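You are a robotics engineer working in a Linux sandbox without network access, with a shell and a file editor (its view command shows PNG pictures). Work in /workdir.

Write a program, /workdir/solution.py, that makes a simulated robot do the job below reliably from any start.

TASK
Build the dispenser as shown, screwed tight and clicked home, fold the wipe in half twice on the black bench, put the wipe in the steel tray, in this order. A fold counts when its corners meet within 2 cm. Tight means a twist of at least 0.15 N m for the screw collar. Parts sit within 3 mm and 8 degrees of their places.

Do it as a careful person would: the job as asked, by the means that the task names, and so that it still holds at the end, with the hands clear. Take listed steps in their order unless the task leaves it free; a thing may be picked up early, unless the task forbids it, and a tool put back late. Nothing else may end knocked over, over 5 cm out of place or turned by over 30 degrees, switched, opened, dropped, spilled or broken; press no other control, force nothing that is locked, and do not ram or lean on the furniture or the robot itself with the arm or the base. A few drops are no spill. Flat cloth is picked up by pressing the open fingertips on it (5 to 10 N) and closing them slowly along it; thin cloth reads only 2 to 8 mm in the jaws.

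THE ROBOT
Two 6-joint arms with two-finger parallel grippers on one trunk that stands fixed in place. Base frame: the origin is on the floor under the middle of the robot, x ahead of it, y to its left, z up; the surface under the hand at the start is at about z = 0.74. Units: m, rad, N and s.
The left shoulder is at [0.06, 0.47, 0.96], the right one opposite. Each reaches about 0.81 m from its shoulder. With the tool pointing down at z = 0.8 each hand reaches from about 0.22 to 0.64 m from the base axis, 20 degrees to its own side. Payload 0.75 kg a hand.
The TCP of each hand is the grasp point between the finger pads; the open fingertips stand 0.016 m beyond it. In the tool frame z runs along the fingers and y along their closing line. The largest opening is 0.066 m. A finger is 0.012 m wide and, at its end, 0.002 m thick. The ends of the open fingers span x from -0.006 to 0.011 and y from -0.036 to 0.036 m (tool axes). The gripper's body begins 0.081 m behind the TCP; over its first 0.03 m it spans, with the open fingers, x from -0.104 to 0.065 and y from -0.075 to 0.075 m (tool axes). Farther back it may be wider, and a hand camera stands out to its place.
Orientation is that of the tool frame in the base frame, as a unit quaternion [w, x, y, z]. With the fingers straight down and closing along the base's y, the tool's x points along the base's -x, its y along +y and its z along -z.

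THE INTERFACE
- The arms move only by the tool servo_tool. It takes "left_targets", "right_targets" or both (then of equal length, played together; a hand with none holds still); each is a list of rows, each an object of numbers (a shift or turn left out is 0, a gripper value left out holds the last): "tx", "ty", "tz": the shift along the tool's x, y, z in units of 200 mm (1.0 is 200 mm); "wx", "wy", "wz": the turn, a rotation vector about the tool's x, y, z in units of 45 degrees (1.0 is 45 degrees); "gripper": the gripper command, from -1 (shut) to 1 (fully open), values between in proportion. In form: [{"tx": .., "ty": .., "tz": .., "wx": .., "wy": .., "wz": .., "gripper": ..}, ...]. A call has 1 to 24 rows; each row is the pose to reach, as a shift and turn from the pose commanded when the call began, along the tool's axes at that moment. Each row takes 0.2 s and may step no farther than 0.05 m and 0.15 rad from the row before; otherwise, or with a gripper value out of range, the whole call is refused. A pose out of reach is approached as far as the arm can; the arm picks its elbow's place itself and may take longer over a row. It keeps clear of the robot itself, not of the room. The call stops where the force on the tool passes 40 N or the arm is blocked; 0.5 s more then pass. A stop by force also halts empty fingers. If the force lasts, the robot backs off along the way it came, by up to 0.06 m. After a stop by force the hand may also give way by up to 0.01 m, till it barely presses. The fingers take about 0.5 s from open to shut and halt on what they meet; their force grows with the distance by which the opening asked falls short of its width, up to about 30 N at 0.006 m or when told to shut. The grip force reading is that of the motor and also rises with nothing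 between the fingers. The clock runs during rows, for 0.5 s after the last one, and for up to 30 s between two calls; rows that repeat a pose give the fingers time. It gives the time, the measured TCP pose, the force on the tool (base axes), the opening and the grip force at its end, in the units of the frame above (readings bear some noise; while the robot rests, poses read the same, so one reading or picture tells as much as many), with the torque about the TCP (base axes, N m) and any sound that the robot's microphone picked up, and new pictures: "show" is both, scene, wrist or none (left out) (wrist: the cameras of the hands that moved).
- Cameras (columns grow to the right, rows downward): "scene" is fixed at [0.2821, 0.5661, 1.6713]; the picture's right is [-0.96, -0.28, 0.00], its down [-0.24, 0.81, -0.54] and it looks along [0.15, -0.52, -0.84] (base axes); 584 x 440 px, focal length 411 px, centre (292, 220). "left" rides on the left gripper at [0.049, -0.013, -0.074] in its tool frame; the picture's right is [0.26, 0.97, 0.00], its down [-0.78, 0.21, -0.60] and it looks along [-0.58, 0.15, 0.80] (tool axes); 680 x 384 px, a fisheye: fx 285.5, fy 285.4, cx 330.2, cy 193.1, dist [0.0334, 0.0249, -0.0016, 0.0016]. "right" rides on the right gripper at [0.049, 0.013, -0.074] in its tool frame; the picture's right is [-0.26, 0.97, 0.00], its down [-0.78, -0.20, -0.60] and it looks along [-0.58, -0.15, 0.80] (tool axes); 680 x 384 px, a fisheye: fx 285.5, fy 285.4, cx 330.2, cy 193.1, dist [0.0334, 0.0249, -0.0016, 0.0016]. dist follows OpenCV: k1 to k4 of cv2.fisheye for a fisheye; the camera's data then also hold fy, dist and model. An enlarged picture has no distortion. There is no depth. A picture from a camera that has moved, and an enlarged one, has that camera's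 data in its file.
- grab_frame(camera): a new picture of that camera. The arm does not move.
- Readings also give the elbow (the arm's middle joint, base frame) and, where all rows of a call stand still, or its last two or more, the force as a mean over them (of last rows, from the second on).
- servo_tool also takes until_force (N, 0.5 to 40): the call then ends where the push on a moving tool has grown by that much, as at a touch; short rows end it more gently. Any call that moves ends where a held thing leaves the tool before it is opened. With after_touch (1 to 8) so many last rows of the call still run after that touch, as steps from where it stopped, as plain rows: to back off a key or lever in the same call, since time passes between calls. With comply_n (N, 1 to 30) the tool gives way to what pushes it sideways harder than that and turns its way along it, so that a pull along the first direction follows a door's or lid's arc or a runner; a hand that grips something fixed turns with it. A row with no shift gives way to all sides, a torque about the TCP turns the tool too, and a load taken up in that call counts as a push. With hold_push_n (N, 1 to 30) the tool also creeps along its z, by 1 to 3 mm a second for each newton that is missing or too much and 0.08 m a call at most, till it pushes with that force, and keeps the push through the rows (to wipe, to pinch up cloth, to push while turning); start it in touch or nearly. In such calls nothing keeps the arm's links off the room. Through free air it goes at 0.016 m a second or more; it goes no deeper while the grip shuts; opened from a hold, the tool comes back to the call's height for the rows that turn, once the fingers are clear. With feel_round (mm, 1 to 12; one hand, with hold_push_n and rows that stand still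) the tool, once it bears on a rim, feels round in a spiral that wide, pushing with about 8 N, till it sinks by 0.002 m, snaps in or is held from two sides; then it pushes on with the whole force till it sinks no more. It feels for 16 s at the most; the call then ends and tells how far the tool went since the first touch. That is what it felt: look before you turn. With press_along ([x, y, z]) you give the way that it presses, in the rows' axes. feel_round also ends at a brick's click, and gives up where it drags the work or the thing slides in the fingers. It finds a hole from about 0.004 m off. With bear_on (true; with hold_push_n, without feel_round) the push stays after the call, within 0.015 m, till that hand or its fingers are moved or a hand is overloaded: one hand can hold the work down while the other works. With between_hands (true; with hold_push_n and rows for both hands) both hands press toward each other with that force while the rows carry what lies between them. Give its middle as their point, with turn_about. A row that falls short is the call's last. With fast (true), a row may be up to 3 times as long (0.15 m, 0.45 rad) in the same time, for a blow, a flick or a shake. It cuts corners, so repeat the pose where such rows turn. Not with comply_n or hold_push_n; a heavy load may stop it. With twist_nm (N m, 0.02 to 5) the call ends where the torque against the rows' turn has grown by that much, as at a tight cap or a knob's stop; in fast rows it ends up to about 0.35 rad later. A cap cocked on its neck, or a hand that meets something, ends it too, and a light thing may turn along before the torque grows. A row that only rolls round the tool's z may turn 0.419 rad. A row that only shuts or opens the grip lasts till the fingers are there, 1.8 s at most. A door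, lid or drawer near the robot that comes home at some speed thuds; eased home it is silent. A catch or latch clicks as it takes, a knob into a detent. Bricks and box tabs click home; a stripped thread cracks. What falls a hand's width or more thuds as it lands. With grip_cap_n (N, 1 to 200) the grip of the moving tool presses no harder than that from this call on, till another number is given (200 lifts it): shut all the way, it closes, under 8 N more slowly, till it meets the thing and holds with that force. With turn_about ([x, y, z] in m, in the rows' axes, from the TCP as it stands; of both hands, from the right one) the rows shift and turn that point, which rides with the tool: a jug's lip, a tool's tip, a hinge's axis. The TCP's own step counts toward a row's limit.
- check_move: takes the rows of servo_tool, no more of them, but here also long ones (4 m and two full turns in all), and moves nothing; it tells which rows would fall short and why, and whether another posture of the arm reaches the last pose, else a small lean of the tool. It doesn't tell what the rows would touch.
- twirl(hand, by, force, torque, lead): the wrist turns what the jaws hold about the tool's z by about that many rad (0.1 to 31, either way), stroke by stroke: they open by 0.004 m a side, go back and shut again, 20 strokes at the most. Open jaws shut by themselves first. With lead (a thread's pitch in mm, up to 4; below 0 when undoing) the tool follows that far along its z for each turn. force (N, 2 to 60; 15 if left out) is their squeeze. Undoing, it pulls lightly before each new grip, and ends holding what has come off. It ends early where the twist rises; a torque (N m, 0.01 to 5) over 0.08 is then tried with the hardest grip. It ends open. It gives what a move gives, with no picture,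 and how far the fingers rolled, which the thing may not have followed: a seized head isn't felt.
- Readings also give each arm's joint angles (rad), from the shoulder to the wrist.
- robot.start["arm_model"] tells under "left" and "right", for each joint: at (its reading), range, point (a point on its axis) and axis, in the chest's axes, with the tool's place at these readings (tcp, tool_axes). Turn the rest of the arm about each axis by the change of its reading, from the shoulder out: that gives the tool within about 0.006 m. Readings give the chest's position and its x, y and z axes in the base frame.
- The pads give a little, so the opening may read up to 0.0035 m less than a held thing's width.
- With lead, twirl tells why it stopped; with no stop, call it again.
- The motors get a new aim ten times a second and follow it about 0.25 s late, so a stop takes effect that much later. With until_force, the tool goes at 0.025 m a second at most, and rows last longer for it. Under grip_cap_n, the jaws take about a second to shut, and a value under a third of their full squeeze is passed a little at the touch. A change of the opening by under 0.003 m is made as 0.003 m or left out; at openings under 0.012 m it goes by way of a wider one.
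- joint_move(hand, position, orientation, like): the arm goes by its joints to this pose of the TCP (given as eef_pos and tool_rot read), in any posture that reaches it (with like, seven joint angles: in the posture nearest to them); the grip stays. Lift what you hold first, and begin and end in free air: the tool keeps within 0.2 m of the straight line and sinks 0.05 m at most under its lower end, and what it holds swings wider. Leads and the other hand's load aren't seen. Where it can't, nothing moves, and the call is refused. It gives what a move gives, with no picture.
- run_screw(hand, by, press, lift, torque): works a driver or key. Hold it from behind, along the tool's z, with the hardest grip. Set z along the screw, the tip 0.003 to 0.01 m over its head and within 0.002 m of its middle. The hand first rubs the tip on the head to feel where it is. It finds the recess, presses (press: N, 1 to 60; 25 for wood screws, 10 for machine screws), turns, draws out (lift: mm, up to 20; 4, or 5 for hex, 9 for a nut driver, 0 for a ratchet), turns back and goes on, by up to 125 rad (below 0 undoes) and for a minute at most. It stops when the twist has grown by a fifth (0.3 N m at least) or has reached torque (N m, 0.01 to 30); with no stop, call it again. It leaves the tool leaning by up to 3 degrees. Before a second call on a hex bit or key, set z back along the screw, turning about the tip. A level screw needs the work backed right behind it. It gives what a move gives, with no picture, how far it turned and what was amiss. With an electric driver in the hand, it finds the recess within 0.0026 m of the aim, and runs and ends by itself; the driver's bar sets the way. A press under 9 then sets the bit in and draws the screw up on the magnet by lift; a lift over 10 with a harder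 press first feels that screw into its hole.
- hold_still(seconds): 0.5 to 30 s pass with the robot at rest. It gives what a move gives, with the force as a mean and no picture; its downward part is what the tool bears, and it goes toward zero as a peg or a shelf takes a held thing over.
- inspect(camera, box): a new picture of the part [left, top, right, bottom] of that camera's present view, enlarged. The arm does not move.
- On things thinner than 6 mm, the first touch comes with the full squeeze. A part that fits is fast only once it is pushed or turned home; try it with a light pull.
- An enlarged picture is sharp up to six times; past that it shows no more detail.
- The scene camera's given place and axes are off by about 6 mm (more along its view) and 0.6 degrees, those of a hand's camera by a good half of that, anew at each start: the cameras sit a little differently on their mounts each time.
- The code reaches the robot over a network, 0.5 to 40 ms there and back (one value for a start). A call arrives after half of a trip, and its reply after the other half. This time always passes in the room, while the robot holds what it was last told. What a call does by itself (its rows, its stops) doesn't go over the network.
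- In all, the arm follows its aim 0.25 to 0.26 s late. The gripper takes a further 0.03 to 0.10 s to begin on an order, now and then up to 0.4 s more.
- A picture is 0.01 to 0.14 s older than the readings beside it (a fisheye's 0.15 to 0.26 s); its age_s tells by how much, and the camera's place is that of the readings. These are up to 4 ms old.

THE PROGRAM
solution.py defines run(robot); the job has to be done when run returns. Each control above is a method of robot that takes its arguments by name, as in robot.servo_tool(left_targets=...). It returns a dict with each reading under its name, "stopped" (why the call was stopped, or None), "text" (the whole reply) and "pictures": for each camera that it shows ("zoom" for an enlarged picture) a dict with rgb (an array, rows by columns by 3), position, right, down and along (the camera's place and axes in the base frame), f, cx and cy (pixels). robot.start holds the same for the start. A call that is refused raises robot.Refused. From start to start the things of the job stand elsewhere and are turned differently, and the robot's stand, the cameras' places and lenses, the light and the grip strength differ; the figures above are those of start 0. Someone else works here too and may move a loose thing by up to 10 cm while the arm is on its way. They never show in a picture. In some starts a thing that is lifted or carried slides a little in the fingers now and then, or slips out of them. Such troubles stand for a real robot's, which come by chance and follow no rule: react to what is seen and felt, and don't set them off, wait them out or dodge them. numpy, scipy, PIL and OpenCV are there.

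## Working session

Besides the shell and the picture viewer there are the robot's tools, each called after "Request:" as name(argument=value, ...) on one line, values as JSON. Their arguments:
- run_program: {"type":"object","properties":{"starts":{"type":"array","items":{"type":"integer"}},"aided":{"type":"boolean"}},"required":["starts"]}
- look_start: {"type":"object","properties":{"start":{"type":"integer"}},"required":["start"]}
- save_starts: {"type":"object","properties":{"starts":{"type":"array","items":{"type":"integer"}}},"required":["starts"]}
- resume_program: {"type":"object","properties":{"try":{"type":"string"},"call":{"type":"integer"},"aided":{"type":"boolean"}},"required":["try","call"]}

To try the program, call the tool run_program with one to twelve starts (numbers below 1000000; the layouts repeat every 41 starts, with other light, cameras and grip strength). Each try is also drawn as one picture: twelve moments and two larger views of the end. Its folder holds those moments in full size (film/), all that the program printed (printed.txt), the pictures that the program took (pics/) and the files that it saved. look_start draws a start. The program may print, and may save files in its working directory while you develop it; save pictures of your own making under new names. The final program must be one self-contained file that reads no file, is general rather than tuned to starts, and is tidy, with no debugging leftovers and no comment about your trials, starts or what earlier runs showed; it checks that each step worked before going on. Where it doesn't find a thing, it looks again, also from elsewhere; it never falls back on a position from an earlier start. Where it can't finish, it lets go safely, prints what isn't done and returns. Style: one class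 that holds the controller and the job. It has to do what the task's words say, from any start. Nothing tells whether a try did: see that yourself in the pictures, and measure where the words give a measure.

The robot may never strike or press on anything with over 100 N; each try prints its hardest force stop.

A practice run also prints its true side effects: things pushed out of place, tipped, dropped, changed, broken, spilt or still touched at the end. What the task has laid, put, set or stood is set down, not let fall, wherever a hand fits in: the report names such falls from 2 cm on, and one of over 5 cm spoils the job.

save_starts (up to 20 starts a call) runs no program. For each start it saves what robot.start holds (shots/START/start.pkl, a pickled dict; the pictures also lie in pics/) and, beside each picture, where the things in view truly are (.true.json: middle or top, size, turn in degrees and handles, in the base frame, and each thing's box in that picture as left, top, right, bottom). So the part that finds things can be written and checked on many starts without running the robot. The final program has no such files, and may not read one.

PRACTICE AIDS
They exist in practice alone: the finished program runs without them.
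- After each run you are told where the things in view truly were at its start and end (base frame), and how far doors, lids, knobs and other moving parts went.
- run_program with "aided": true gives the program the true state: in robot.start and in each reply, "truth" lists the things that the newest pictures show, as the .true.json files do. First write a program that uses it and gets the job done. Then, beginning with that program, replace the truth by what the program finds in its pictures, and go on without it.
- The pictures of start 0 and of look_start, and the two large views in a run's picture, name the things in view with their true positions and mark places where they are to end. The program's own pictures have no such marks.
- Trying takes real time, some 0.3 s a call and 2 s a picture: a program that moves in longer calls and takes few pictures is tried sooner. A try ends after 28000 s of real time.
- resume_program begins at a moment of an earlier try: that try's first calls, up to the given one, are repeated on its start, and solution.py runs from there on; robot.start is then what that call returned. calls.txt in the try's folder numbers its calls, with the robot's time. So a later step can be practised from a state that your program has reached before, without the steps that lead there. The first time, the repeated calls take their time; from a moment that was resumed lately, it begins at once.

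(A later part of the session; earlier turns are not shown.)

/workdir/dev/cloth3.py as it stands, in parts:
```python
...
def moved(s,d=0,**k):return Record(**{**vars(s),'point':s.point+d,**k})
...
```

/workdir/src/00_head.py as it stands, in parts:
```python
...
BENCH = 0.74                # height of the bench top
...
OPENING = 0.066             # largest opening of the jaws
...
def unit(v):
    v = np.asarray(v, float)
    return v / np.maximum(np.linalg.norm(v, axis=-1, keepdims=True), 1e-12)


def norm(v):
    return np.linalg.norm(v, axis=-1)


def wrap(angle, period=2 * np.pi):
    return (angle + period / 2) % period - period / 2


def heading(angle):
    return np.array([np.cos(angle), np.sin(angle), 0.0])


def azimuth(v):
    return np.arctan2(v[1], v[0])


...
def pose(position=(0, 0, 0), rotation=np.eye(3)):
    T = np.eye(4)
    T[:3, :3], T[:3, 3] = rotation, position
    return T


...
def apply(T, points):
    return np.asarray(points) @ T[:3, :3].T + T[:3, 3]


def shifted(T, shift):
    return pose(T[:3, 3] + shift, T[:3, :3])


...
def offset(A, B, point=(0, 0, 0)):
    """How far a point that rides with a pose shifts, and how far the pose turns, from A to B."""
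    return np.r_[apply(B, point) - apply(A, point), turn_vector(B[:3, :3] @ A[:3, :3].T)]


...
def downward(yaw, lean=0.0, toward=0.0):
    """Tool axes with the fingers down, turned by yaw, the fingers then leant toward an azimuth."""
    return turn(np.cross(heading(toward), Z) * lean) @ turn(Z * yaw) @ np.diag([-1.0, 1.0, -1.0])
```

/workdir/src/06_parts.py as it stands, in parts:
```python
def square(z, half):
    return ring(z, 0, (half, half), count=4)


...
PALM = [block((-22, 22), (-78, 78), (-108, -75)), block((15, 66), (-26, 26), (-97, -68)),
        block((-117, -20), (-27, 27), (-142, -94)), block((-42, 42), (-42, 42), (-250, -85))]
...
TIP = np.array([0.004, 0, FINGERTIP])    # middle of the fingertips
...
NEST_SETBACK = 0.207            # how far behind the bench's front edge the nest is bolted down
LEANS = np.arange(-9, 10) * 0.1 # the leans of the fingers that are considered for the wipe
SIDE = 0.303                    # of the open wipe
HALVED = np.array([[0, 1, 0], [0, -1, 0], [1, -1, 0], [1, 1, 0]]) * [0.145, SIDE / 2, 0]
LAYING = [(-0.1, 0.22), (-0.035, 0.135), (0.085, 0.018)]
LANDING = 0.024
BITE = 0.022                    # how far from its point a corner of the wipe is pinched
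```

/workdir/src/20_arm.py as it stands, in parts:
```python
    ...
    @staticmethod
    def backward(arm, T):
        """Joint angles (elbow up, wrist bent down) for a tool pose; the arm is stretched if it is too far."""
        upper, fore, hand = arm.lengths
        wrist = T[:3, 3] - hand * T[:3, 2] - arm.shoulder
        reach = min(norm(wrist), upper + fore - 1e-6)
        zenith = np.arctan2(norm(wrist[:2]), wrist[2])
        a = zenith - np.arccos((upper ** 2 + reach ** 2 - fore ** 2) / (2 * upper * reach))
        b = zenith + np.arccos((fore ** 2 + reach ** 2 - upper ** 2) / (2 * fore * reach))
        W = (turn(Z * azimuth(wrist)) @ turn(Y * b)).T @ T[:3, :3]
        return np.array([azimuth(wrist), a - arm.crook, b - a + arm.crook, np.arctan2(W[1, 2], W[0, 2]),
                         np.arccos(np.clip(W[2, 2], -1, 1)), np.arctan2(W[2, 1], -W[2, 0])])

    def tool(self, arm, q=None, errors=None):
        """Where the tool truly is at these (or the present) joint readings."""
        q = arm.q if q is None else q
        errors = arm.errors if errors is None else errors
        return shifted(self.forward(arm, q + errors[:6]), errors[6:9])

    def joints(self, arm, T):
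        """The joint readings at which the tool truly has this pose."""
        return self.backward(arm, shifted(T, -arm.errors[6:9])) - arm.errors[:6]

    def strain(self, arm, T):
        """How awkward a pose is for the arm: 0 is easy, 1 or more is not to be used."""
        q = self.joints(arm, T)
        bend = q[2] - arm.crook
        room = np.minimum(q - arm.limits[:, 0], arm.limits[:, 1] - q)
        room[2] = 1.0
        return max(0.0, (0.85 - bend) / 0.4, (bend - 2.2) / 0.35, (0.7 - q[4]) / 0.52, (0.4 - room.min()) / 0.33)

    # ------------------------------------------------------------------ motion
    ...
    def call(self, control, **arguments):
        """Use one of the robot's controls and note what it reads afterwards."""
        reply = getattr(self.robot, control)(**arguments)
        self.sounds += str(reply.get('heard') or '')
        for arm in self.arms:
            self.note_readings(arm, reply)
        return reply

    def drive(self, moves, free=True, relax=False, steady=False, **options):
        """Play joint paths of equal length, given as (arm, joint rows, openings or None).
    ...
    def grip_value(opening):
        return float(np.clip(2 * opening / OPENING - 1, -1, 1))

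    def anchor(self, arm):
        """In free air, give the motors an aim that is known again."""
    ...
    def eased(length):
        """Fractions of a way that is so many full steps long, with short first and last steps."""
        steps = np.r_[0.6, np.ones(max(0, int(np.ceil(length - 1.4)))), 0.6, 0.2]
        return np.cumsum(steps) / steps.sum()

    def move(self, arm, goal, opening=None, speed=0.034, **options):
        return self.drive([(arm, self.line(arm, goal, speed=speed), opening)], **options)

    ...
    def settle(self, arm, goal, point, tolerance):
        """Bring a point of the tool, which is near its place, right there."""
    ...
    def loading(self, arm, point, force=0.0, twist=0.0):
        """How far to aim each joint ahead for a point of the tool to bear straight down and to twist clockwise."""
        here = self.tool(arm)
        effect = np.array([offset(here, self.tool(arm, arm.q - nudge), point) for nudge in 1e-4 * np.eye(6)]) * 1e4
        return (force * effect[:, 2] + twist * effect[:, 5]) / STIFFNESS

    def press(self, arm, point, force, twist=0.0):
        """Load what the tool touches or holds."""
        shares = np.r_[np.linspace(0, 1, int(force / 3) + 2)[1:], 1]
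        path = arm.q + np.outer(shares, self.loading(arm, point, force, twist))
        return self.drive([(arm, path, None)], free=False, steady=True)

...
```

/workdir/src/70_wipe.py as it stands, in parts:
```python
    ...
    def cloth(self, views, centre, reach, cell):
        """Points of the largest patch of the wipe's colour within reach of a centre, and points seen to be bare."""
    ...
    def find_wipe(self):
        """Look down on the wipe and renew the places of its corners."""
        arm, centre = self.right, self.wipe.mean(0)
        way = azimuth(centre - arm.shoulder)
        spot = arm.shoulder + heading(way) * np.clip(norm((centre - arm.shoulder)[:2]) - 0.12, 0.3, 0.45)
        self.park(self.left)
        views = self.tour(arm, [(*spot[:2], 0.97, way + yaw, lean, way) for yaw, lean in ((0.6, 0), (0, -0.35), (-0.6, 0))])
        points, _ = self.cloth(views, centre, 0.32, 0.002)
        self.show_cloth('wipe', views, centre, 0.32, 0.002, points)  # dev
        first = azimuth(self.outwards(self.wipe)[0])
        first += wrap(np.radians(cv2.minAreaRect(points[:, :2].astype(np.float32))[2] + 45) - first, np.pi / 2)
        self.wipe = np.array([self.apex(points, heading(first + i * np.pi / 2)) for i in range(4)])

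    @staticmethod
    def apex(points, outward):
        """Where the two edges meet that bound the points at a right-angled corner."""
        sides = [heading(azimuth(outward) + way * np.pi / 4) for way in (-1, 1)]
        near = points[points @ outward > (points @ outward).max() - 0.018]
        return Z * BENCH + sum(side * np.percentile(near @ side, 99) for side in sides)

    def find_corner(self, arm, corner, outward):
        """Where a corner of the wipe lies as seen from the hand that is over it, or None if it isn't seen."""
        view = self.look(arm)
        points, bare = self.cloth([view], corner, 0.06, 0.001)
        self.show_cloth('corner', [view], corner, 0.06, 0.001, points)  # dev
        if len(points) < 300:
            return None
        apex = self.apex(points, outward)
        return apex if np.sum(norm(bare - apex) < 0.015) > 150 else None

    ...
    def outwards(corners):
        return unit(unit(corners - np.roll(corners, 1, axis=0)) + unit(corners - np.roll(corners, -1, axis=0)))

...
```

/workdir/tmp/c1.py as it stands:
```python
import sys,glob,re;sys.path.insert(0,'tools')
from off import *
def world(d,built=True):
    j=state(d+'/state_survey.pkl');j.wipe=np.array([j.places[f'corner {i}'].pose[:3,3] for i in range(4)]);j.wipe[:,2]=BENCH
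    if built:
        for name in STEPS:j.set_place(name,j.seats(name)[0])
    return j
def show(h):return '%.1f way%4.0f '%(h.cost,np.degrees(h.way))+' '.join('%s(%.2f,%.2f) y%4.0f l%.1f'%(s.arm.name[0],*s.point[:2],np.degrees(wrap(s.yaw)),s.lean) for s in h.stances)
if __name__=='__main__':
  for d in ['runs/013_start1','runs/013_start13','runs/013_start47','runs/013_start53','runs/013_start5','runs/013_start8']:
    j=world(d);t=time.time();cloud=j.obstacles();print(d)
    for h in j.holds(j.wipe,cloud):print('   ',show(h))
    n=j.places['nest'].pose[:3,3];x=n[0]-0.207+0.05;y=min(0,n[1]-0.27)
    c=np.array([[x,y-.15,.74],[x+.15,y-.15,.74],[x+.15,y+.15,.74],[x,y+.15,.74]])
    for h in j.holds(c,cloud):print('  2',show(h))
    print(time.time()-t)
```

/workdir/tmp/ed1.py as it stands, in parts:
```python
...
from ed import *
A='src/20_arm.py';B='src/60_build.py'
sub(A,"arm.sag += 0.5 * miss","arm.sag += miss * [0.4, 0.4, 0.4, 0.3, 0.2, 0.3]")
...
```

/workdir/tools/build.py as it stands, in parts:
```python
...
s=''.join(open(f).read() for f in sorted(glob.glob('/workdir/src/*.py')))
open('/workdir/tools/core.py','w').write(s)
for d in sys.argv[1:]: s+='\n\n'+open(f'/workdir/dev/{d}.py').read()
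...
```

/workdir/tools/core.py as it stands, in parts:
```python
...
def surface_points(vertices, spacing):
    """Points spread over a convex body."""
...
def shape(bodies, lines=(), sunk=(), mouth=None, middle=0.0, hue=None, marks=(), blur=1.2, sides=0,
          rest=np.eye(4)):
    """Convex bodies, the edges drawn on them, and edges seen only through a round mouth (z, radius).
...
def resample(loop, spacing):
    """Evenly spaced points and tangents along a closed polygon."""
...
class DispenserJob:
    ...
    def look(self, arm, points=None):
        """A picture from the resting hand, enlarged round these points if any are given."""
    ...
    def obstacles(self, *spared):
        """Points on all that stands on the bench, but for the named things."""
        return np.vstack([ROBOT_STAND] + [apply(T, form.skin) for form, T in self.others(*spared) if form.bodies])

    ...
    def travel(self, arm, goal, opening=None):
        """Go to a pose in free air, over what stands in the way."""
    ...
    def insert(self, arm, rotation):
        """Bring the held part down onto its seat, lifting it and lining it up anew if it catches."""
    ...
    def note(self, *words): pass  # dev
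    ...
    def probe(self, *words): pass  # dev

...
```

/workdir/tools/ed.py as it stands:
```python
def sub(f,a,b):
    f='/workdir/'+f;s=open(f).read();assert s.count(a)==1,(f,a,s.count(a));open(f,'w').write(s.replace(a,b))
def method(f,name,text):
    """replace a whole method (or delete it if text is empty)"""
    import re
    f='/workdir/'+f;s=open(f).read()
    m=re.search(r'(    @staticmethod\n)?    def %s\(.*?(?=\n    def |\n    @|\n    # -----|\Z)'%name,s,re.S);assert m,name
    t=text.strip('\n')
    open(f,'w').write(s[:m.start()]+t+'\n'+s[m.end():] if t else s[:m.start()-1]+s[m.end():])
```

```bash
cd /workdir; export OMP_NUM_THREADS=1 OPENBLAS_NUM_THREADS=1
python - <<'E'
import sys;sys.path.insert(0,'/workdir/tools')
from ed import *
sub('src/00_head.py','''    return np.array([np.cos(angle), np.sin(angle), 0.0])''','''    return np.stack([np.cos(angle), np.sin(angle), 0.0 * angle], axis=-1)''')
sub('src/00_head.py','np.arctan2(v[1], v[0])','np.arctan2(v[..., 1], v[..., 0])')
sub('src/00_head.py','''    return pose(T[:3, 3] + shift, T[:3, :3])''','''    moved = T.copy()
    moved[..., :3, 3] += shift
    return moved''')
method('src/20_arm.py','backward','''
    @staticmethod
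    def backward(arm, T):
        """Joint angles (elbow up, wrist bent down) for tool poses; the arm is stretched if they are too far."""
        upper, fore, hand = arm.lengths
        wrist = T[..., :3, 3] - hand * T[..., :3, 2] - arm.shoulder
        reach = np.minimum(norm(wrist), upper + fore - 1e-6)
        waist, zenith = azimuth(wrist), np.arctan2(norm(wrist[..., :2]), wrist[..., 2])
        a = zenith - np.arccos((upper ** 2 + reach ** 2 - fore ** 2) / (2 * upper * reach))
        b = zenith + np.arccos((fore ** 2 + reach ** 2 - upper ** 2) / (2 * fore * reach))
        c, s = np.cos(waist), np.sin(waist)
        axes = [[c * np.cos(b), s * np.cos(b), -np.sin(b)], [-s, c, 0 * b], [c * np.sin(b), s * np.sin(b), np.cos(b)]]
        W = np.einsum('ij...,...jk->ik...', axes, T[..., :3, :3])
        return np.array([waist, a - arm.crook, b - a + arm.crook, np.arctan2(W[1, 2], W[0, 2]),
                         np.arccos(np.clip(W[2, 2], -1, 1)), np.arctan2(W[2, 1], -W[2, 0])]).T
''')
method('src/20_arm.py','strain','''
    def strain(self, arm, T):
        """How awkward poses are for the arm: 0 is easy, 1 or more is not to be used."""
        q = self.joints(arm, T)
        bend = q[..., 2] - arm.crook
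        room = np.minimum(q - arm.limits[:, 0], arm.limits[:, 1] - q)[..., [0, 1, 3, 4, 5]].min(-1)
        return np.max([(0.85 - bend) / 0.4, (bend - 2.2) / 0.35, (0.7 - q[..., 4]) / 0.52, (0.4 - room) / 0.33], 0, initial=0)
''')
s=open('/workdir/src/06_parts.py').read()
s=s[:s.index('LEANS =')]+'''SIDE = 0.303                    # of the open wipe
HALVED = np.array([[0, 1, 0], [0, -1, 0], [1, -1, 0], [1, 1, 0]]) * [0.145, SIDE / 2, 0]
LEANS = np.array([(x, y, 0) for x in np.arange(-8, 9) * 0.15 for y in np.arange(-8, 9) * 0.15 if np.hypot(x, y) < 1.25])
CELL = 0.005                    # of the map of the room over the bench
MAP_ORIGIN, MAP_SIZE = np.array([0.05, -0.65, BENCH]), np.array([180, 260, 70])
HAND_PROBES = np.vstack([np.c_[points, np.full(len(points), margin)] for points, margin in
                         [(surface_points(body, 0.026), 0.018) for body in PALM]
                         + [((surface_points(body, 0.02) + Y * OPENING / 2) * [1, side, 1], 0.004)
                            for body in FINGER for side in (1, -1)]])

# How a hand handles a corner of the wipe. Each stop is given from the corner that it is to meet: the fingertips' place
# (along the wipe's side, across toward the other hand, up), their swivel, their lean (along, across) and how much
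# that lean matters.
FIRST_FOLD = Record(
    gap=SIDE / 2, bite=0.008, slide=(0.014, 0.014, 0), lean=0.0, care=2,
    lay=[(-0.03, 0.012, 0.29, 0.8, 0, 0, 1), (0.04, 0.012, 0.22, 0.8, 0, 0, 1), (0.16, 0.012, 0.11, 0.8, 0, 0, 1)],
    close=[(0.08, 0.012, 0.065, 0.4, 0, 0, 1), (0.04, 0.013, 0.035, 0.1, 0, 0, 1), (0.017, 0.015, 0.01, 0, 0, 0, 2)])
SECOND_FOLD = Record(
    gap=0.0725, bite=0.012, slide=(0.008, 0.008, 0), lean=0.7, care=4, haul=0.1,
    lay=[(0.2, 0.016, 0.115, 0, -0.5, 0.5, 2)],
    close=[(0.13, 0.016, 0.12, -0.6, -0.1, 0.5, 1), (0.07, 0.016, 0.09, -1.1, 0.2, 0.5, 1),
           (0.035, 0.016, 0.05, -1.4, 0.4, 0.5, 1), (0.017, 0.016, 0.016, -1.57, 0.45, 0.45, 4)])
TRAY_LAYING = Record(
    gap=np.inf, bite=0.016, slide=(0.008, 0.008, 0), lean=0.0, care=2,
    lay=[(0.145, 0.145, 0.22, 0, 0, 0, 1)], close=[(0.1, 0.1, 0.135, 0, 0, 0, 1), (0.016, 0.016, 0.018, 0, 0, 0, 2)])

'''
open('/workdir/src/06_parts.py','w').write(s)
s=open('/workdir/src/70_wipe.py').read()
s=s[:s.index('    def find_corner')]+'''    def find_corner(self, arm, corner, reach):
        """How far from its supposed place the hand's camera shows a corner of the wipe, or None if it doesn't."""
        view, point = self.look(arm), corner[:3, 3]
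        points, bare = self.cloth([view], point, reach + 0.025, 0.001)
        self.show_cloth('corner', [view], point, reach + 0.025, 0.001, points)  # dev
        if len(points) < 300:
            return None
        apex = self.apex(points, -heading(self.bisector(corner)))
        return apex - point if np.sum(norm(bare - apex) < 0.015) > 300 and norm(apex - point) < reach else None

    # ------------------------------------------------------------------ planning for the wipe

    @staticmethod
    def corner(outline, index, other):
        """The frame of a corner of an outline: its y runs along the edge to the other corner, its x along the second."""
        edges = unit(outline[[(2 * index - other) % 4, other % 4]] - outline[index])
        return pose(outline[index], np.vstack([edges, Z]).T)

    @staticmethod
    def bisector(corner):
        return azimuth(corner[:, 0] + corner[:, 1])

    @staticmethod
    def tiptoe(point, yaw, leans):
        """Tool poses with the fingertips at a point; a lean is a level vector, as long as the fingers lean that way."""
        T = np.zeros((*np.shape(leans)[:-1], 4, 4)) + np.eye(4)
        T[..., :3, :3] = Rotation.from_rotvec(np.cross(leans, Z)).as_matrix() @ downward(yaw)
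        return shifted(T, point - T[..., :3, :3] @ TIP + Z * 0.005 * np.abs(T[..., 2, :1]))

    def map_room(self):
        """Note for each cell over the bench how far it is from the nearest thing."""
        tops = np.full(MAP_SIZE[:2], -1)
        cells = np.clip(np.round((self.obstacles() - MAP_ORIGIN) / CELL).astype(int), 0, MAP_SIZE - 1)
        np.maximum.at(tops, tuple(cells[:, :2].T), cells[:, 2])
        self.room = ndimage.distance_transform_edt(ndimage.grey_closing(tops, 5)[..., None] < np.arange(MAP_SIZE[2])) * CELL

    def room_at(self, points):
        cells = np.clip(((points - MAP_ORIGIN) / CELL + 0.5).astype(int), 0, MAP_SIZE - 1)
        return self.room[cells[..., 0], cells[..., 1], cells[..., 2]]

    def stance(self, arm, corner, gap, spots, yaw, leans, costs):
        """The cheapest of these leans with which the fingertips can stand at spots in a corner's frame.

        The hand keeps within gap of the corner on the side of the other hand.
        """
        for point in apply(corner, spots):
            T = self.tiptoe(point, yaw, leans)
            q, strain = self.joints(arm, T), self.strain(arm, T)
            costs = costs + strain ** 2 + 100 * (strain > 0.95) * strain + 100 * (np.abs(q[:, 5] - q[:, 0] + yaw) > np.pi)
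            chosen = costs < costs.min() + 50
            T, q, leans, costs = T[chosen], q[chosen], leans[chosen], costs[chosen]
            hand = HAND_PROBES[:, :3] @ T[:, :3, :3].transpose(0, 2, 1) + T[:, None, :3, 3]
            pitch = q[:, 1:3].sum(1, keepdims=True)
            forearm = (T[:, :3, 3] - arm.lengths[2] * T[:, :3, 2]
                       - np.arange(0, 0.25, 0.04)[:, None, None] * (heading(q[:, 0]) * np.sin(pitch) + Z * np.cos(pitch)))
            room = np.minimum((self.room_at(hand) - HAND_PROBES[:, 3]).min(1), self.room_at(forearm).min(0) - 0.05)
            room = np.minimum(room, gap - ((hand - corner[:3, 3]) @ corner[:3, 1]).max(1))
            floor = (hand[..., 2] - HAND_PROBES[:, 3]).min(1) - BENCH + 0.012
            lack = np.maximum(0, -np.minimum(room, floor))
            costs = costs + 0.5 * np.exp(-np.maximum(room, 0) / 0.01) + 100 * (lack > 0) + 1e4 * lack
        best = costs.argmin()
        return Record(arm=arm, point=apply(corner, spots[0]), yaw=yaw, lean=leans[best], cost=costs[best])

    def pinching(self, arm, corner, style, yaw):
        """The stance for pinching a corner: both fingertips stand on the bench, on either side of it."""
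        spots, leans = (X + Y) * style.bite + np.array([(0, 0, 0), style.slide]), np.arange(-18, 19) * 0.05
        options = [self.stance(arm, corner, style.gap, spots, yaw + skew, np.outer(leans, heading(self.bisector(corner) + skew)),
                               style.care * (leans - style.lean) ** 2 + 12 * skew ** 2) for skew in (-0.2, 0, 0.2)]
        return min(options, key=lambda option: option.cost)

    def passing(self, route, stop):
        """The stance at a stop of a hand's route."""
        target, (*spot, swivel, along, across, care) = route.target, stop
        yaw = route.yaw + route.turn + swivel * np.sign(np.linalg.det(target))
        leans = (LEANS + [along, across, 0]) @ target[:3, :3].T
        return self.stance(route.arm, target, route.style.gap, [spot], yaw, leans, care * norm(LEANS) ** 2)

    def plan_route(self, arm, source, target, style, limit):
        """How a hand can bring a corner from source to target at a cost under the limit, its camera in or out."""
        best, way = Record(cost=np.inf), azimuth(source[:3, 3] - arm.shoulder)
        for yaw in way + wrap(self.bisector(source) - way + np.array(style.cameras)):
            route = Record(arm=arm, source=source, target=target, style=style, yaw=yaw, cost=0,
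                           turn=wrap(azimuth(target[:, 1]) - azimuth(source[:, 1])))
            for stop in (style.close[-1], None, *style.lay[::2]):
                if route.cost < min(limit, best.cost):
                    route.cost += (self.passing(route, stop) if stop else self.pinching(arm, source, style, yaw)).cost
            if route.cost < min(limit, best.cost):
                best = route
        return best

    def plan_routes(self, before, after, sources, targets, style, limit):
        """How both hands can bring two corners of one outline to two corners of another."""
        plan = Record(cost=0, routes=[])
        for arm, way in zip(self.arms, (1, -1)):
            plan.routes.append(self.plan_route(arm, self.corner(before, *sources[::way]), self.corner(after, *targets[::way]),
                                               style, limit - plan.cost))
            plan.cost += plan.routes[-1].cost
        return plan

    def spare_room(self, outline):
        """How far the wipe would lie from the things on the bench and from its front edge."""
        rim = resample(outline, 0.015)[0]
        return min(self.room_at(rim).min(), outline[:, 0].min() - self.places['nest'].pose[0, 3] + NEST_SETBACK)

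    def plan_laying(self, corner, limit=100):
        """How to lift the folded wipe by its four corners and lay it along a diagonal of the tray."""
        outline, best = apply(self.places['tray'].pose, square(0, 72)), Record(cost=np.inf)
        for i in range(4):
            target = self.corner(outline, i, i - int(np.sign(np.linalg.det(corner))))
            route = self.plan_route(self.right, corner, target, TRAY_LAYING, limit)
            if route.cost < np.inf and route.cost + 0.1 * route.turn ** 2 < best.cost:
                best = Record(cost=route.cost + 0.1 * route.turn ** 2, routes=[route])
        return best

    def plan_second_fold(self, outline, limit=100):
        """How to turn one end of the halved wipe over onto the other; corners 0 and 1 are those of its open side."""
        best = Record(cost=np.inf)
        for end in ([0, 3], [1, 2]):
            sources = sorted(end, key=lambda i: -outline[i, 1])
            targets = [i ^ 1 for i in sources]
            after = outline + unit(outline[sources[0]] - outline[targets[0]]) * SECOND_FOLD.haul
            after[sources] = (after[sources] + after[targets]) / 2
            room = self.spare_room(after)
            if room > 0.008:
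                plan = self.plan_routes(outline, after, sources, targets, SECOND_FOLD, min(limit, best.cost))
                plan.result = np.roll(after, -min(targets), axis=0)
                if plan.cost < best.cost:
                    plan.cost += 0.02 / room + self.plan_laying(self.corner(plan.result, 0, 1)).cost
                if plan.cost < best.cost:
                    best = plan
        return best

    def plan_first_fold(self, outline):
        """How to lift the open wipe by one side, lay half of it down and bring that side back onto the other."""
        best, places = Record(cost=100), []
        for x, y, yaw in np.mgrid[0.22:0.62:0.02, -0.24:0.2:0.02, -np.pi:np.pi:np.pi / 12].reshape(3, -1).T:
            after = apply(pose((x, y, BENCH), turn(Z * yaw)), HALVED)
            room = self.spare_room(after)
            if room > 0.015:
                places.append((0.04 / room, after))
        for cost, after in sorted(places, key=lambda place: norm(place[1].mean(0)[:2] - [0.45, 0]))[:500]:
            cost += self.plan_second_fold(after, best.cost - cost).cost
            for i in range(4):
                sources, targets = ([i, (i + 1) % 4], [0, 1]) if outline[i, 1] > outline[(i + 1) % 4, 1] else ([(i + 1) % 4, i], [1, 0])
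                change = wrap(azimuth(after[1] - after[0]) - azimuth(outline[(i + 1) % 4] - outline[i]))
                if abs(change) < 2.0 and cost < best.cost:
                    plan = self.plan_routes(outline, after, sources, targets, FIRST_FOLD, best.cost - cost)
                    if plan.cost + cost < best.cost:
                        best = Record(cost=plan.cost + cost, routes=plan.routes, result=after)
        return best

    # ------------------------------------------------------------------ handling the wipe

    @staticmethod
    def displaced(stance, shift):
        return Record(**{**vars(stance), 'point': stance.point + shift})

    def touch_down(self, arm, goal):
        """Set the open fingertips on the bench and bear on them."""
        self.move(arm, shifted(goal, Z * 0.012), speed=0.01, relax=True)
        self.settle(arm, shifted(goal, Z * 0.012), TIP, 0.0015)
        self.move(arm, shifted(goal, -Z * 0.001), speed=0.005, free=False, steady=True)
        for _ in range(4):
            before = self.tool(arm)
            self.press(arm, TIP, 4)
            self.note('touch', arm.name, offset(goal, before, TIP)[:3], offset(goal, self.tool(arm), TIP)[:3], 'roll', self.tool(arm)[2, 1], arm.force)  # dev
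            if offset(before, self.tool(arm), TIP)[2] > -0.0012:
                break

    def gather(self, routes):
        """Shut the jaws slowly along the bench, giving way inward as the corners rise between them."""
        starts = [self.tool(route.arm) for route in routes]
        for _ in range(4):
            widths, moves = np.r_[np.arange(0, max(route.arm.width for route in routes), 0.005)[::-1], 0, 0], []
            for route, start in zip(routes, starts):
                arm, slide = route.arm, route.source[:3, :3] @ route.style.slide
                openings = np.minimum(widths, arm.width)
                path = [self.joints(arm, shifted(start, slide * (1 - opening / OPENING))) for opening in openings]
                moves.append((arm, path + self.loading(arm, TIP, 3), openings))
            if not self.drive(moves, free=False, steady=True, grip_cap_n=200)['stopped']:
                break

    def carry(self, stops, speed=0.016):
        """Move the hands together through the stops, each a list of stances."""
        paths = [[] for _ in stops[0]]
        for before, after in zip(stops, stops[1:]):
            steps = max(max(norm(b.point - a.point) / speed, (abs(b.yaw - a.yaw) + norm(b.lean - a.lean)) / 0.1)
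                        for a, b in zip(before, after))
            for path, a, b in zip(paths, before, after):
                path += [self.joints(a.arm, self.tiptoe(a.point + s * (b.point - a.point), a.yaw + s * (b.yaw - a.yaw),
                                                        a.lean + s * (b.lean - a.lean))) for s in self.eased(steps)]
        return self.drive([(stance.arm, np.array(path), None) for stance, path in zip(stops[0], paths)], free=False)

    def follow(self, routes, stops, speed=0.02):
        """Move the hands on through these stops of their routes."""
        stances = [[self.passing(route, stop) for route in routes] for stop in stops]
        self.note('stances', *[[(round(s.cost, 1), round(np.degrees(s.yaw)), *(np.linalg.solve(r.target[:3, :3], s.lean)[:2] * 100).round().astype(int).tolist()) for r, s in zip(routes, both)] for both in stances])  # dev
        self.carry([[route.stance for route in routes]] + stances, speed)
        for route, stance in zip(routes, stances[-1]):
            route.stance = stance

    def take_corners(self, routes):
        """Pinch the corners and lift them a little."""
        for route in routes:
            arm, stance = route.arm, self.pinching(route.arm, route.source, route.style, route.yaw)
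            self.travel(arm, self.tiptoe(stance.point + Z * 0.035, stance.yaw, stance.lean), OPENING)
            miss = self.find_corner(arm, route.source, 0.04)
            if miss is not None:
                route.source = shifted(route.source, miss)
            stance = route.stance = self.pinching(arm, route.source, route.style, route.yaw)
            self.note('stance', arm.name, stance.point, 'yaw', np.degrees(stance.yaw), 'lean', stance.lean @ heading(self.bisector(route.source)), 'cost', stance.cost, 'seen', miss)  # dev
            self.touch_down(arm, self.tiptoe(stance.point, stance.yaw, stance.lean))
        self.probe('wipe', 'set')  # dev
        self.gather(routes)
        self.probe('wipe', 'shut')  # dev
        down = [self.displaced(route.stance, apply(self.tool(route.arm), TIP) - route.stance.point) for route in routes]
        for route, stance in zip(routes, down):
            route.stance = self.displaced(stance, route.source[:3, :3] @ [0.01, 0, 0.035])
        self.carry([down, [route.stance for route in routes]], 0.012)
        for route in routes:
            self.anchor(route.arm)
        self.probe('wipe', 'held', [route.arm for route in routes])  # dev

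    def release(self, routes):
        self.call('servo_tool', **{route.arm.name + '_targets': [{'gripper': self.grip_value(0.05)}] * 2 for route in routes})
        self.carry([[route.stance for route in routes],
                    [self.displaced(route.stance, Z * 0.03 - self.tool(route.arm)[:3, 2] * 0.02) for route in routes]])
        self.probe('wipe', 'laid', [route.arm for route in routes])  # dev

    def aim_at_corners(self, routes, reach):
        """Look where the corners lie that the held ones are to meet."""
        misses = np.array([self.seen(route, self.find_corner(route.arm, route.target, reach)) for route in routes])
        along = unit(sum(route.target[:3, 0] for route in routes))
        ahead = np.outer(misses @ along, along)
        for route, shift in zip(routes, ahead + (misses - ahead).mean(0)):
            route.target = shifted(route.target, shift)

    def fold(self, plan):
        routes, style = plan.routes, plan.routes[0].style
        self.routes = routes  # dev
        self.take_corners(routes)
        self.follow(routes, style.lay[:1])
        self.probe('wipe', 'top')  # dev
        self.follow(routes, style.lay[1:] or style.lay)
        self.probe('wipe', 'crease')  # dev
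        self.aim_at_corners(routes, 0.07)
        self.follow(routes, style.close[:-2])
        self.probe('wipe', 'mid')  # dev
        self.aim_at_corners(routes, 0.03)
        self.follow(routes, style.close[-2:], 0.012)
        self.probe('wipe', 'down', self.arms)  # dev
        self.release(routes)
        self.wipe = plan.result

    def show_cloth(self, *words): pass  # dev
    FIRST_FOLD.cameras = SECOND_FOLD.cameras = TRAY_LAYING.cameras = (0, np.pi)  # dev
'''
s=s.replace("first = azimuth(self.outwards(self.wipe)[0])","first = self.bisector(self.corner(self.wipe, 0, 1)) + np.pi")
open('/workdir/src/70_wipe.py','w').write(s)
E
cat > tmp/c2.py <<'E'
import sys;sys.path.insert(0,'tmp')
from c1 import *
def st(r,s,C):return '(%.2f,%.2f) y%.0f l%s c%.1f'%(*s.point[:2],np.degrees(s.yaw),np.linalg.solve(C[:3,:3],s.lean)[:2].round(2).tolist(),s.cost)
def showp(j,p):
    if p.cost>=100:return print('   none')
    for r in p.routes:print('   %.1f'%p.cost,r.arm.name[0],st(r,j.pinching(r.arm,r.source,r.style,r.yaw),r.source),'->',st(r,j.passing(r,r.style.lay[-1]),r.target),'->',st(r,j.passing(r,r.style.close[-1]),r.target),[round(float(j.passing(r,s).cost),1) for s in r.style.lay+r.style.close])
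if __name__=='__main__':
 print(len(HAND_PROBES))
 for d in sys.argv[1:]:
    j=world('runs/'+d);t=time.time();j.map_room();print(d,'%.1fs'%(time.time()-t))
    p=j.plan_first_fold(j.wipe);showp(j,p);print('%.0fs'%(time.time()-t))
    if p.cost>=100:continue
    p=j.plan_second_fold(p.result);showp(j,p)
    p=j.plan_laying(j.corner(p.result,0,1));showp(j,p)
E
python tools/build.py; (python tmp/c2.py 013_start1 013_start8 > tmp/o1 2>&1 &  python tmp/c2.py 013_start13 013_start47 > tmp/o2 2>&1; wait); cat tmp/o1 tmp/o2
```

```text
302
013_start1 0.4s
   11.2 l (0.30,0.11) y-48 l[0.04, 0.04] c0.1 -> (0.40,0.09) y-31 l[0.0, 0.15] c0.0 -> (0.33,-0.04) y15 l[-0.15, 0.15] c0.1 [0.3, 0.1, 0.0, 0.0, 0.0, 0.1]
   11.2 r (0.28,-0.18) y42 l[0.0, 0.0] c0.1 -> (0.64,-0.05) y150 l[0.9, -0.0] c1.1 -> (0.57,-0.17) y104 l[0.3, 0.0] c0.3 [0.3, 0.4, 1.1, 0.4, 0.2, 0.3]
22s
   7.9 l (0.39,0.06) y-75 l[0.6, 0.6] c0.6 -> (0.38,0.07) y-75 l[-0.35, 0.65] c0.1 -> (0.53,-0.03) y-165 l[-0.45, 0.6] c4.3 [0.1, 0.0, 0.3, 1.1, 4.3]
   7.9 r (0.33,-0.04) y15 l[0.42, 0.42] c0.8 -> (0.32,-0.03) y15 l[-0.5, 0.5] c0.1 -> (0.48,-0.12) y105 l[0.45, 0.45] c0.1 [0.1, 0.3, 0.1, 0.0, 0.1]
   1.7 r (0.48,-0.12) y-75 l[0.11, 0.11] c0.2 -> (0.53,-0.27) y-135 l[0.15, 0.0] c0.0 -> (0.40,-0.40) y-135 l[0.45, 0.45] c1.4 [0.0, 0.0, 1.4]
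013_start8 0.3s
   13.6 l (0.22,0.15) y-208 l[-0.41, -0.27] c1.8 -> (0.40,0.13) y-211 l[0.15, 0.15] c0.0 -> (0.33,0.00) y-165 l[-0.15, -0.0] c0.1 [0.1, 0.0, 0.0, 0.0, 0.0, 0.1]
   13.6 r (0.25,-0.13) y39 l[-0.29, -0.2] c0.9 -> (0.64,-0.01) y150 l[1.05, -0.0] c1.6 -> (0.57,-0.13) y105 l[0.3, -0.15] c0.4 [0.3, 0.4, 1.6, 0.6, 0.3, 0.4]
24s
   7.5 l (0.39,0.10) y-64 l[0.71, 0.47] c1.2 -> (0.38,0.11) y-75 l[-0.35, 0.5] c0.1 -> (0.53,0.01) y-165 l[-0.3, 0.6] c3.2 [0.1, 0.0, 0.3, 0.8, 3.2]
   7.5 r (0.33,0.00) y15 l[0.42, 0.42] c0.7 -> (0.32,0.01) y15 l[-0.5, 0.5] c0.1 -> (0.48,-0.08) y105 l[0.3, 0.45] c0.2 [0.1, 0.3, 0.1, 0.0, 0.2]
   1.8 r (0.48,-0.08) y-75 l[0.18, 0.18] c0.5 -> (0.33,-0.21) y-45 l[-0.0, 0.0] c0.0 -> (0.46,-0.34) y-45 l[0.45, 0.45] c1.3 [0.0, 0.0, 1.3]
302
013_start13 0.4s
   none
8s
013_start47 0.3s
   19.2 l (0.42,-0.04) y-47 l[0.32, 0.32] c0.9 -> (0.34,-0.04) y-1 l[-0.15, 0.15] c0.1 -> (0.34,-0.18) y45 l[-0.75, 0.15] c2.0 [1.8, 0.7, 0.1, 0.3, 0.7, 2.0]
   19.2 r (0.41,-0.33) y-137 l[0.0, 0.0] c0.3 -> (0.62,-0.04) y0 l[0.75, -0.3] c1.3 -> (0.62,-0.18) y-46 l[0.3, -0.15] c0.8 [0.7, 0.6, 1.3, 0.6, 0.6, 0.8]
7s
   9.1 l (0.34,-0.07) y-45 l[0.39, 0.39] c0.9 -> (0.33,-0.07) y-45 l[-0.35, 0.5] c0.2 -> (0.51,-0.07) y-135 l[-0.3, 0.6] c3.6 [0.2, 0.0, 0.4, 1.0, 3.6]
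   9.1 r (0.34,-0.19) y34 l[0.54, 0.36] c1.7 -> (0.33,-0.18) y45 l[-0.35, 0.8] c0.4 -> (0.51,-0.18) y135 l[0.3, 0.45] c0.4 [0.4, 0.1, 0.0, 0.1, 0.4]
   1.7 r (0.52,-0.18) y-45 l[-0.07, -0.07] c0.1 -> (0.58,-0.41) y-135 l[0.0, 0.15] c0.0 -> (0.45,-0.54) y-135 l[0.45, 0.45] c1.3 [0.0, 0.0, 1.3]
```

```bash
cd /workdir; ls; ls src dev tools; wc -l src/*.py dev/*.py
```

```text
dev
pics
runs
shots
solution.py
src
start0
tmp
tools
dev:
asm1.py
cache.py
cloth1.py
cloth2.py
cloth3.py
cloth4.py
cloth5.py
cloth_util.py
fine1.py
fine2.py
grip1.py
peck1.py
survey0.py
util.py

src:
00_head.py
05_shapes.py
06_parts.py
10_class.py
20_arm.py
30_vision.py
40_survey.py
50_plan.py
60_build.py
70_wipe.py

tools:
ba.py
build.py
cache.py
cl.py
core.py
ed.py
kin.py
lay.py
lg.sh
m.py
models.py
mont.py
off.py
   105 src/00_head.py
    72 src/05_shapes.py
   106 src/06_parts.py
    34 src/10_class.py
   225 src/20_arm.py
   223 src/30_vision.py
   199 src/40_survey.py
   106 src/50_plan.py
   466 src/60_build.py
   293 src/70_wipe.py
     6 dev/asm1.py
     1 dev/cache.py
    53 dev/cloth1.py
    45 dev/cloth2.py
    54 dev/cloth3.py
    18 dev/cloth4.py
    55 dev/cloth5.py
    39 dev/cloth_util.py
    15 dev/fine1.py
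    15 dev/fine2.py
    27 dev/grip1.py
    19 dev/peck1.py
    15 dev/survey0.py
    55 dev/util.py
  2246 total
```

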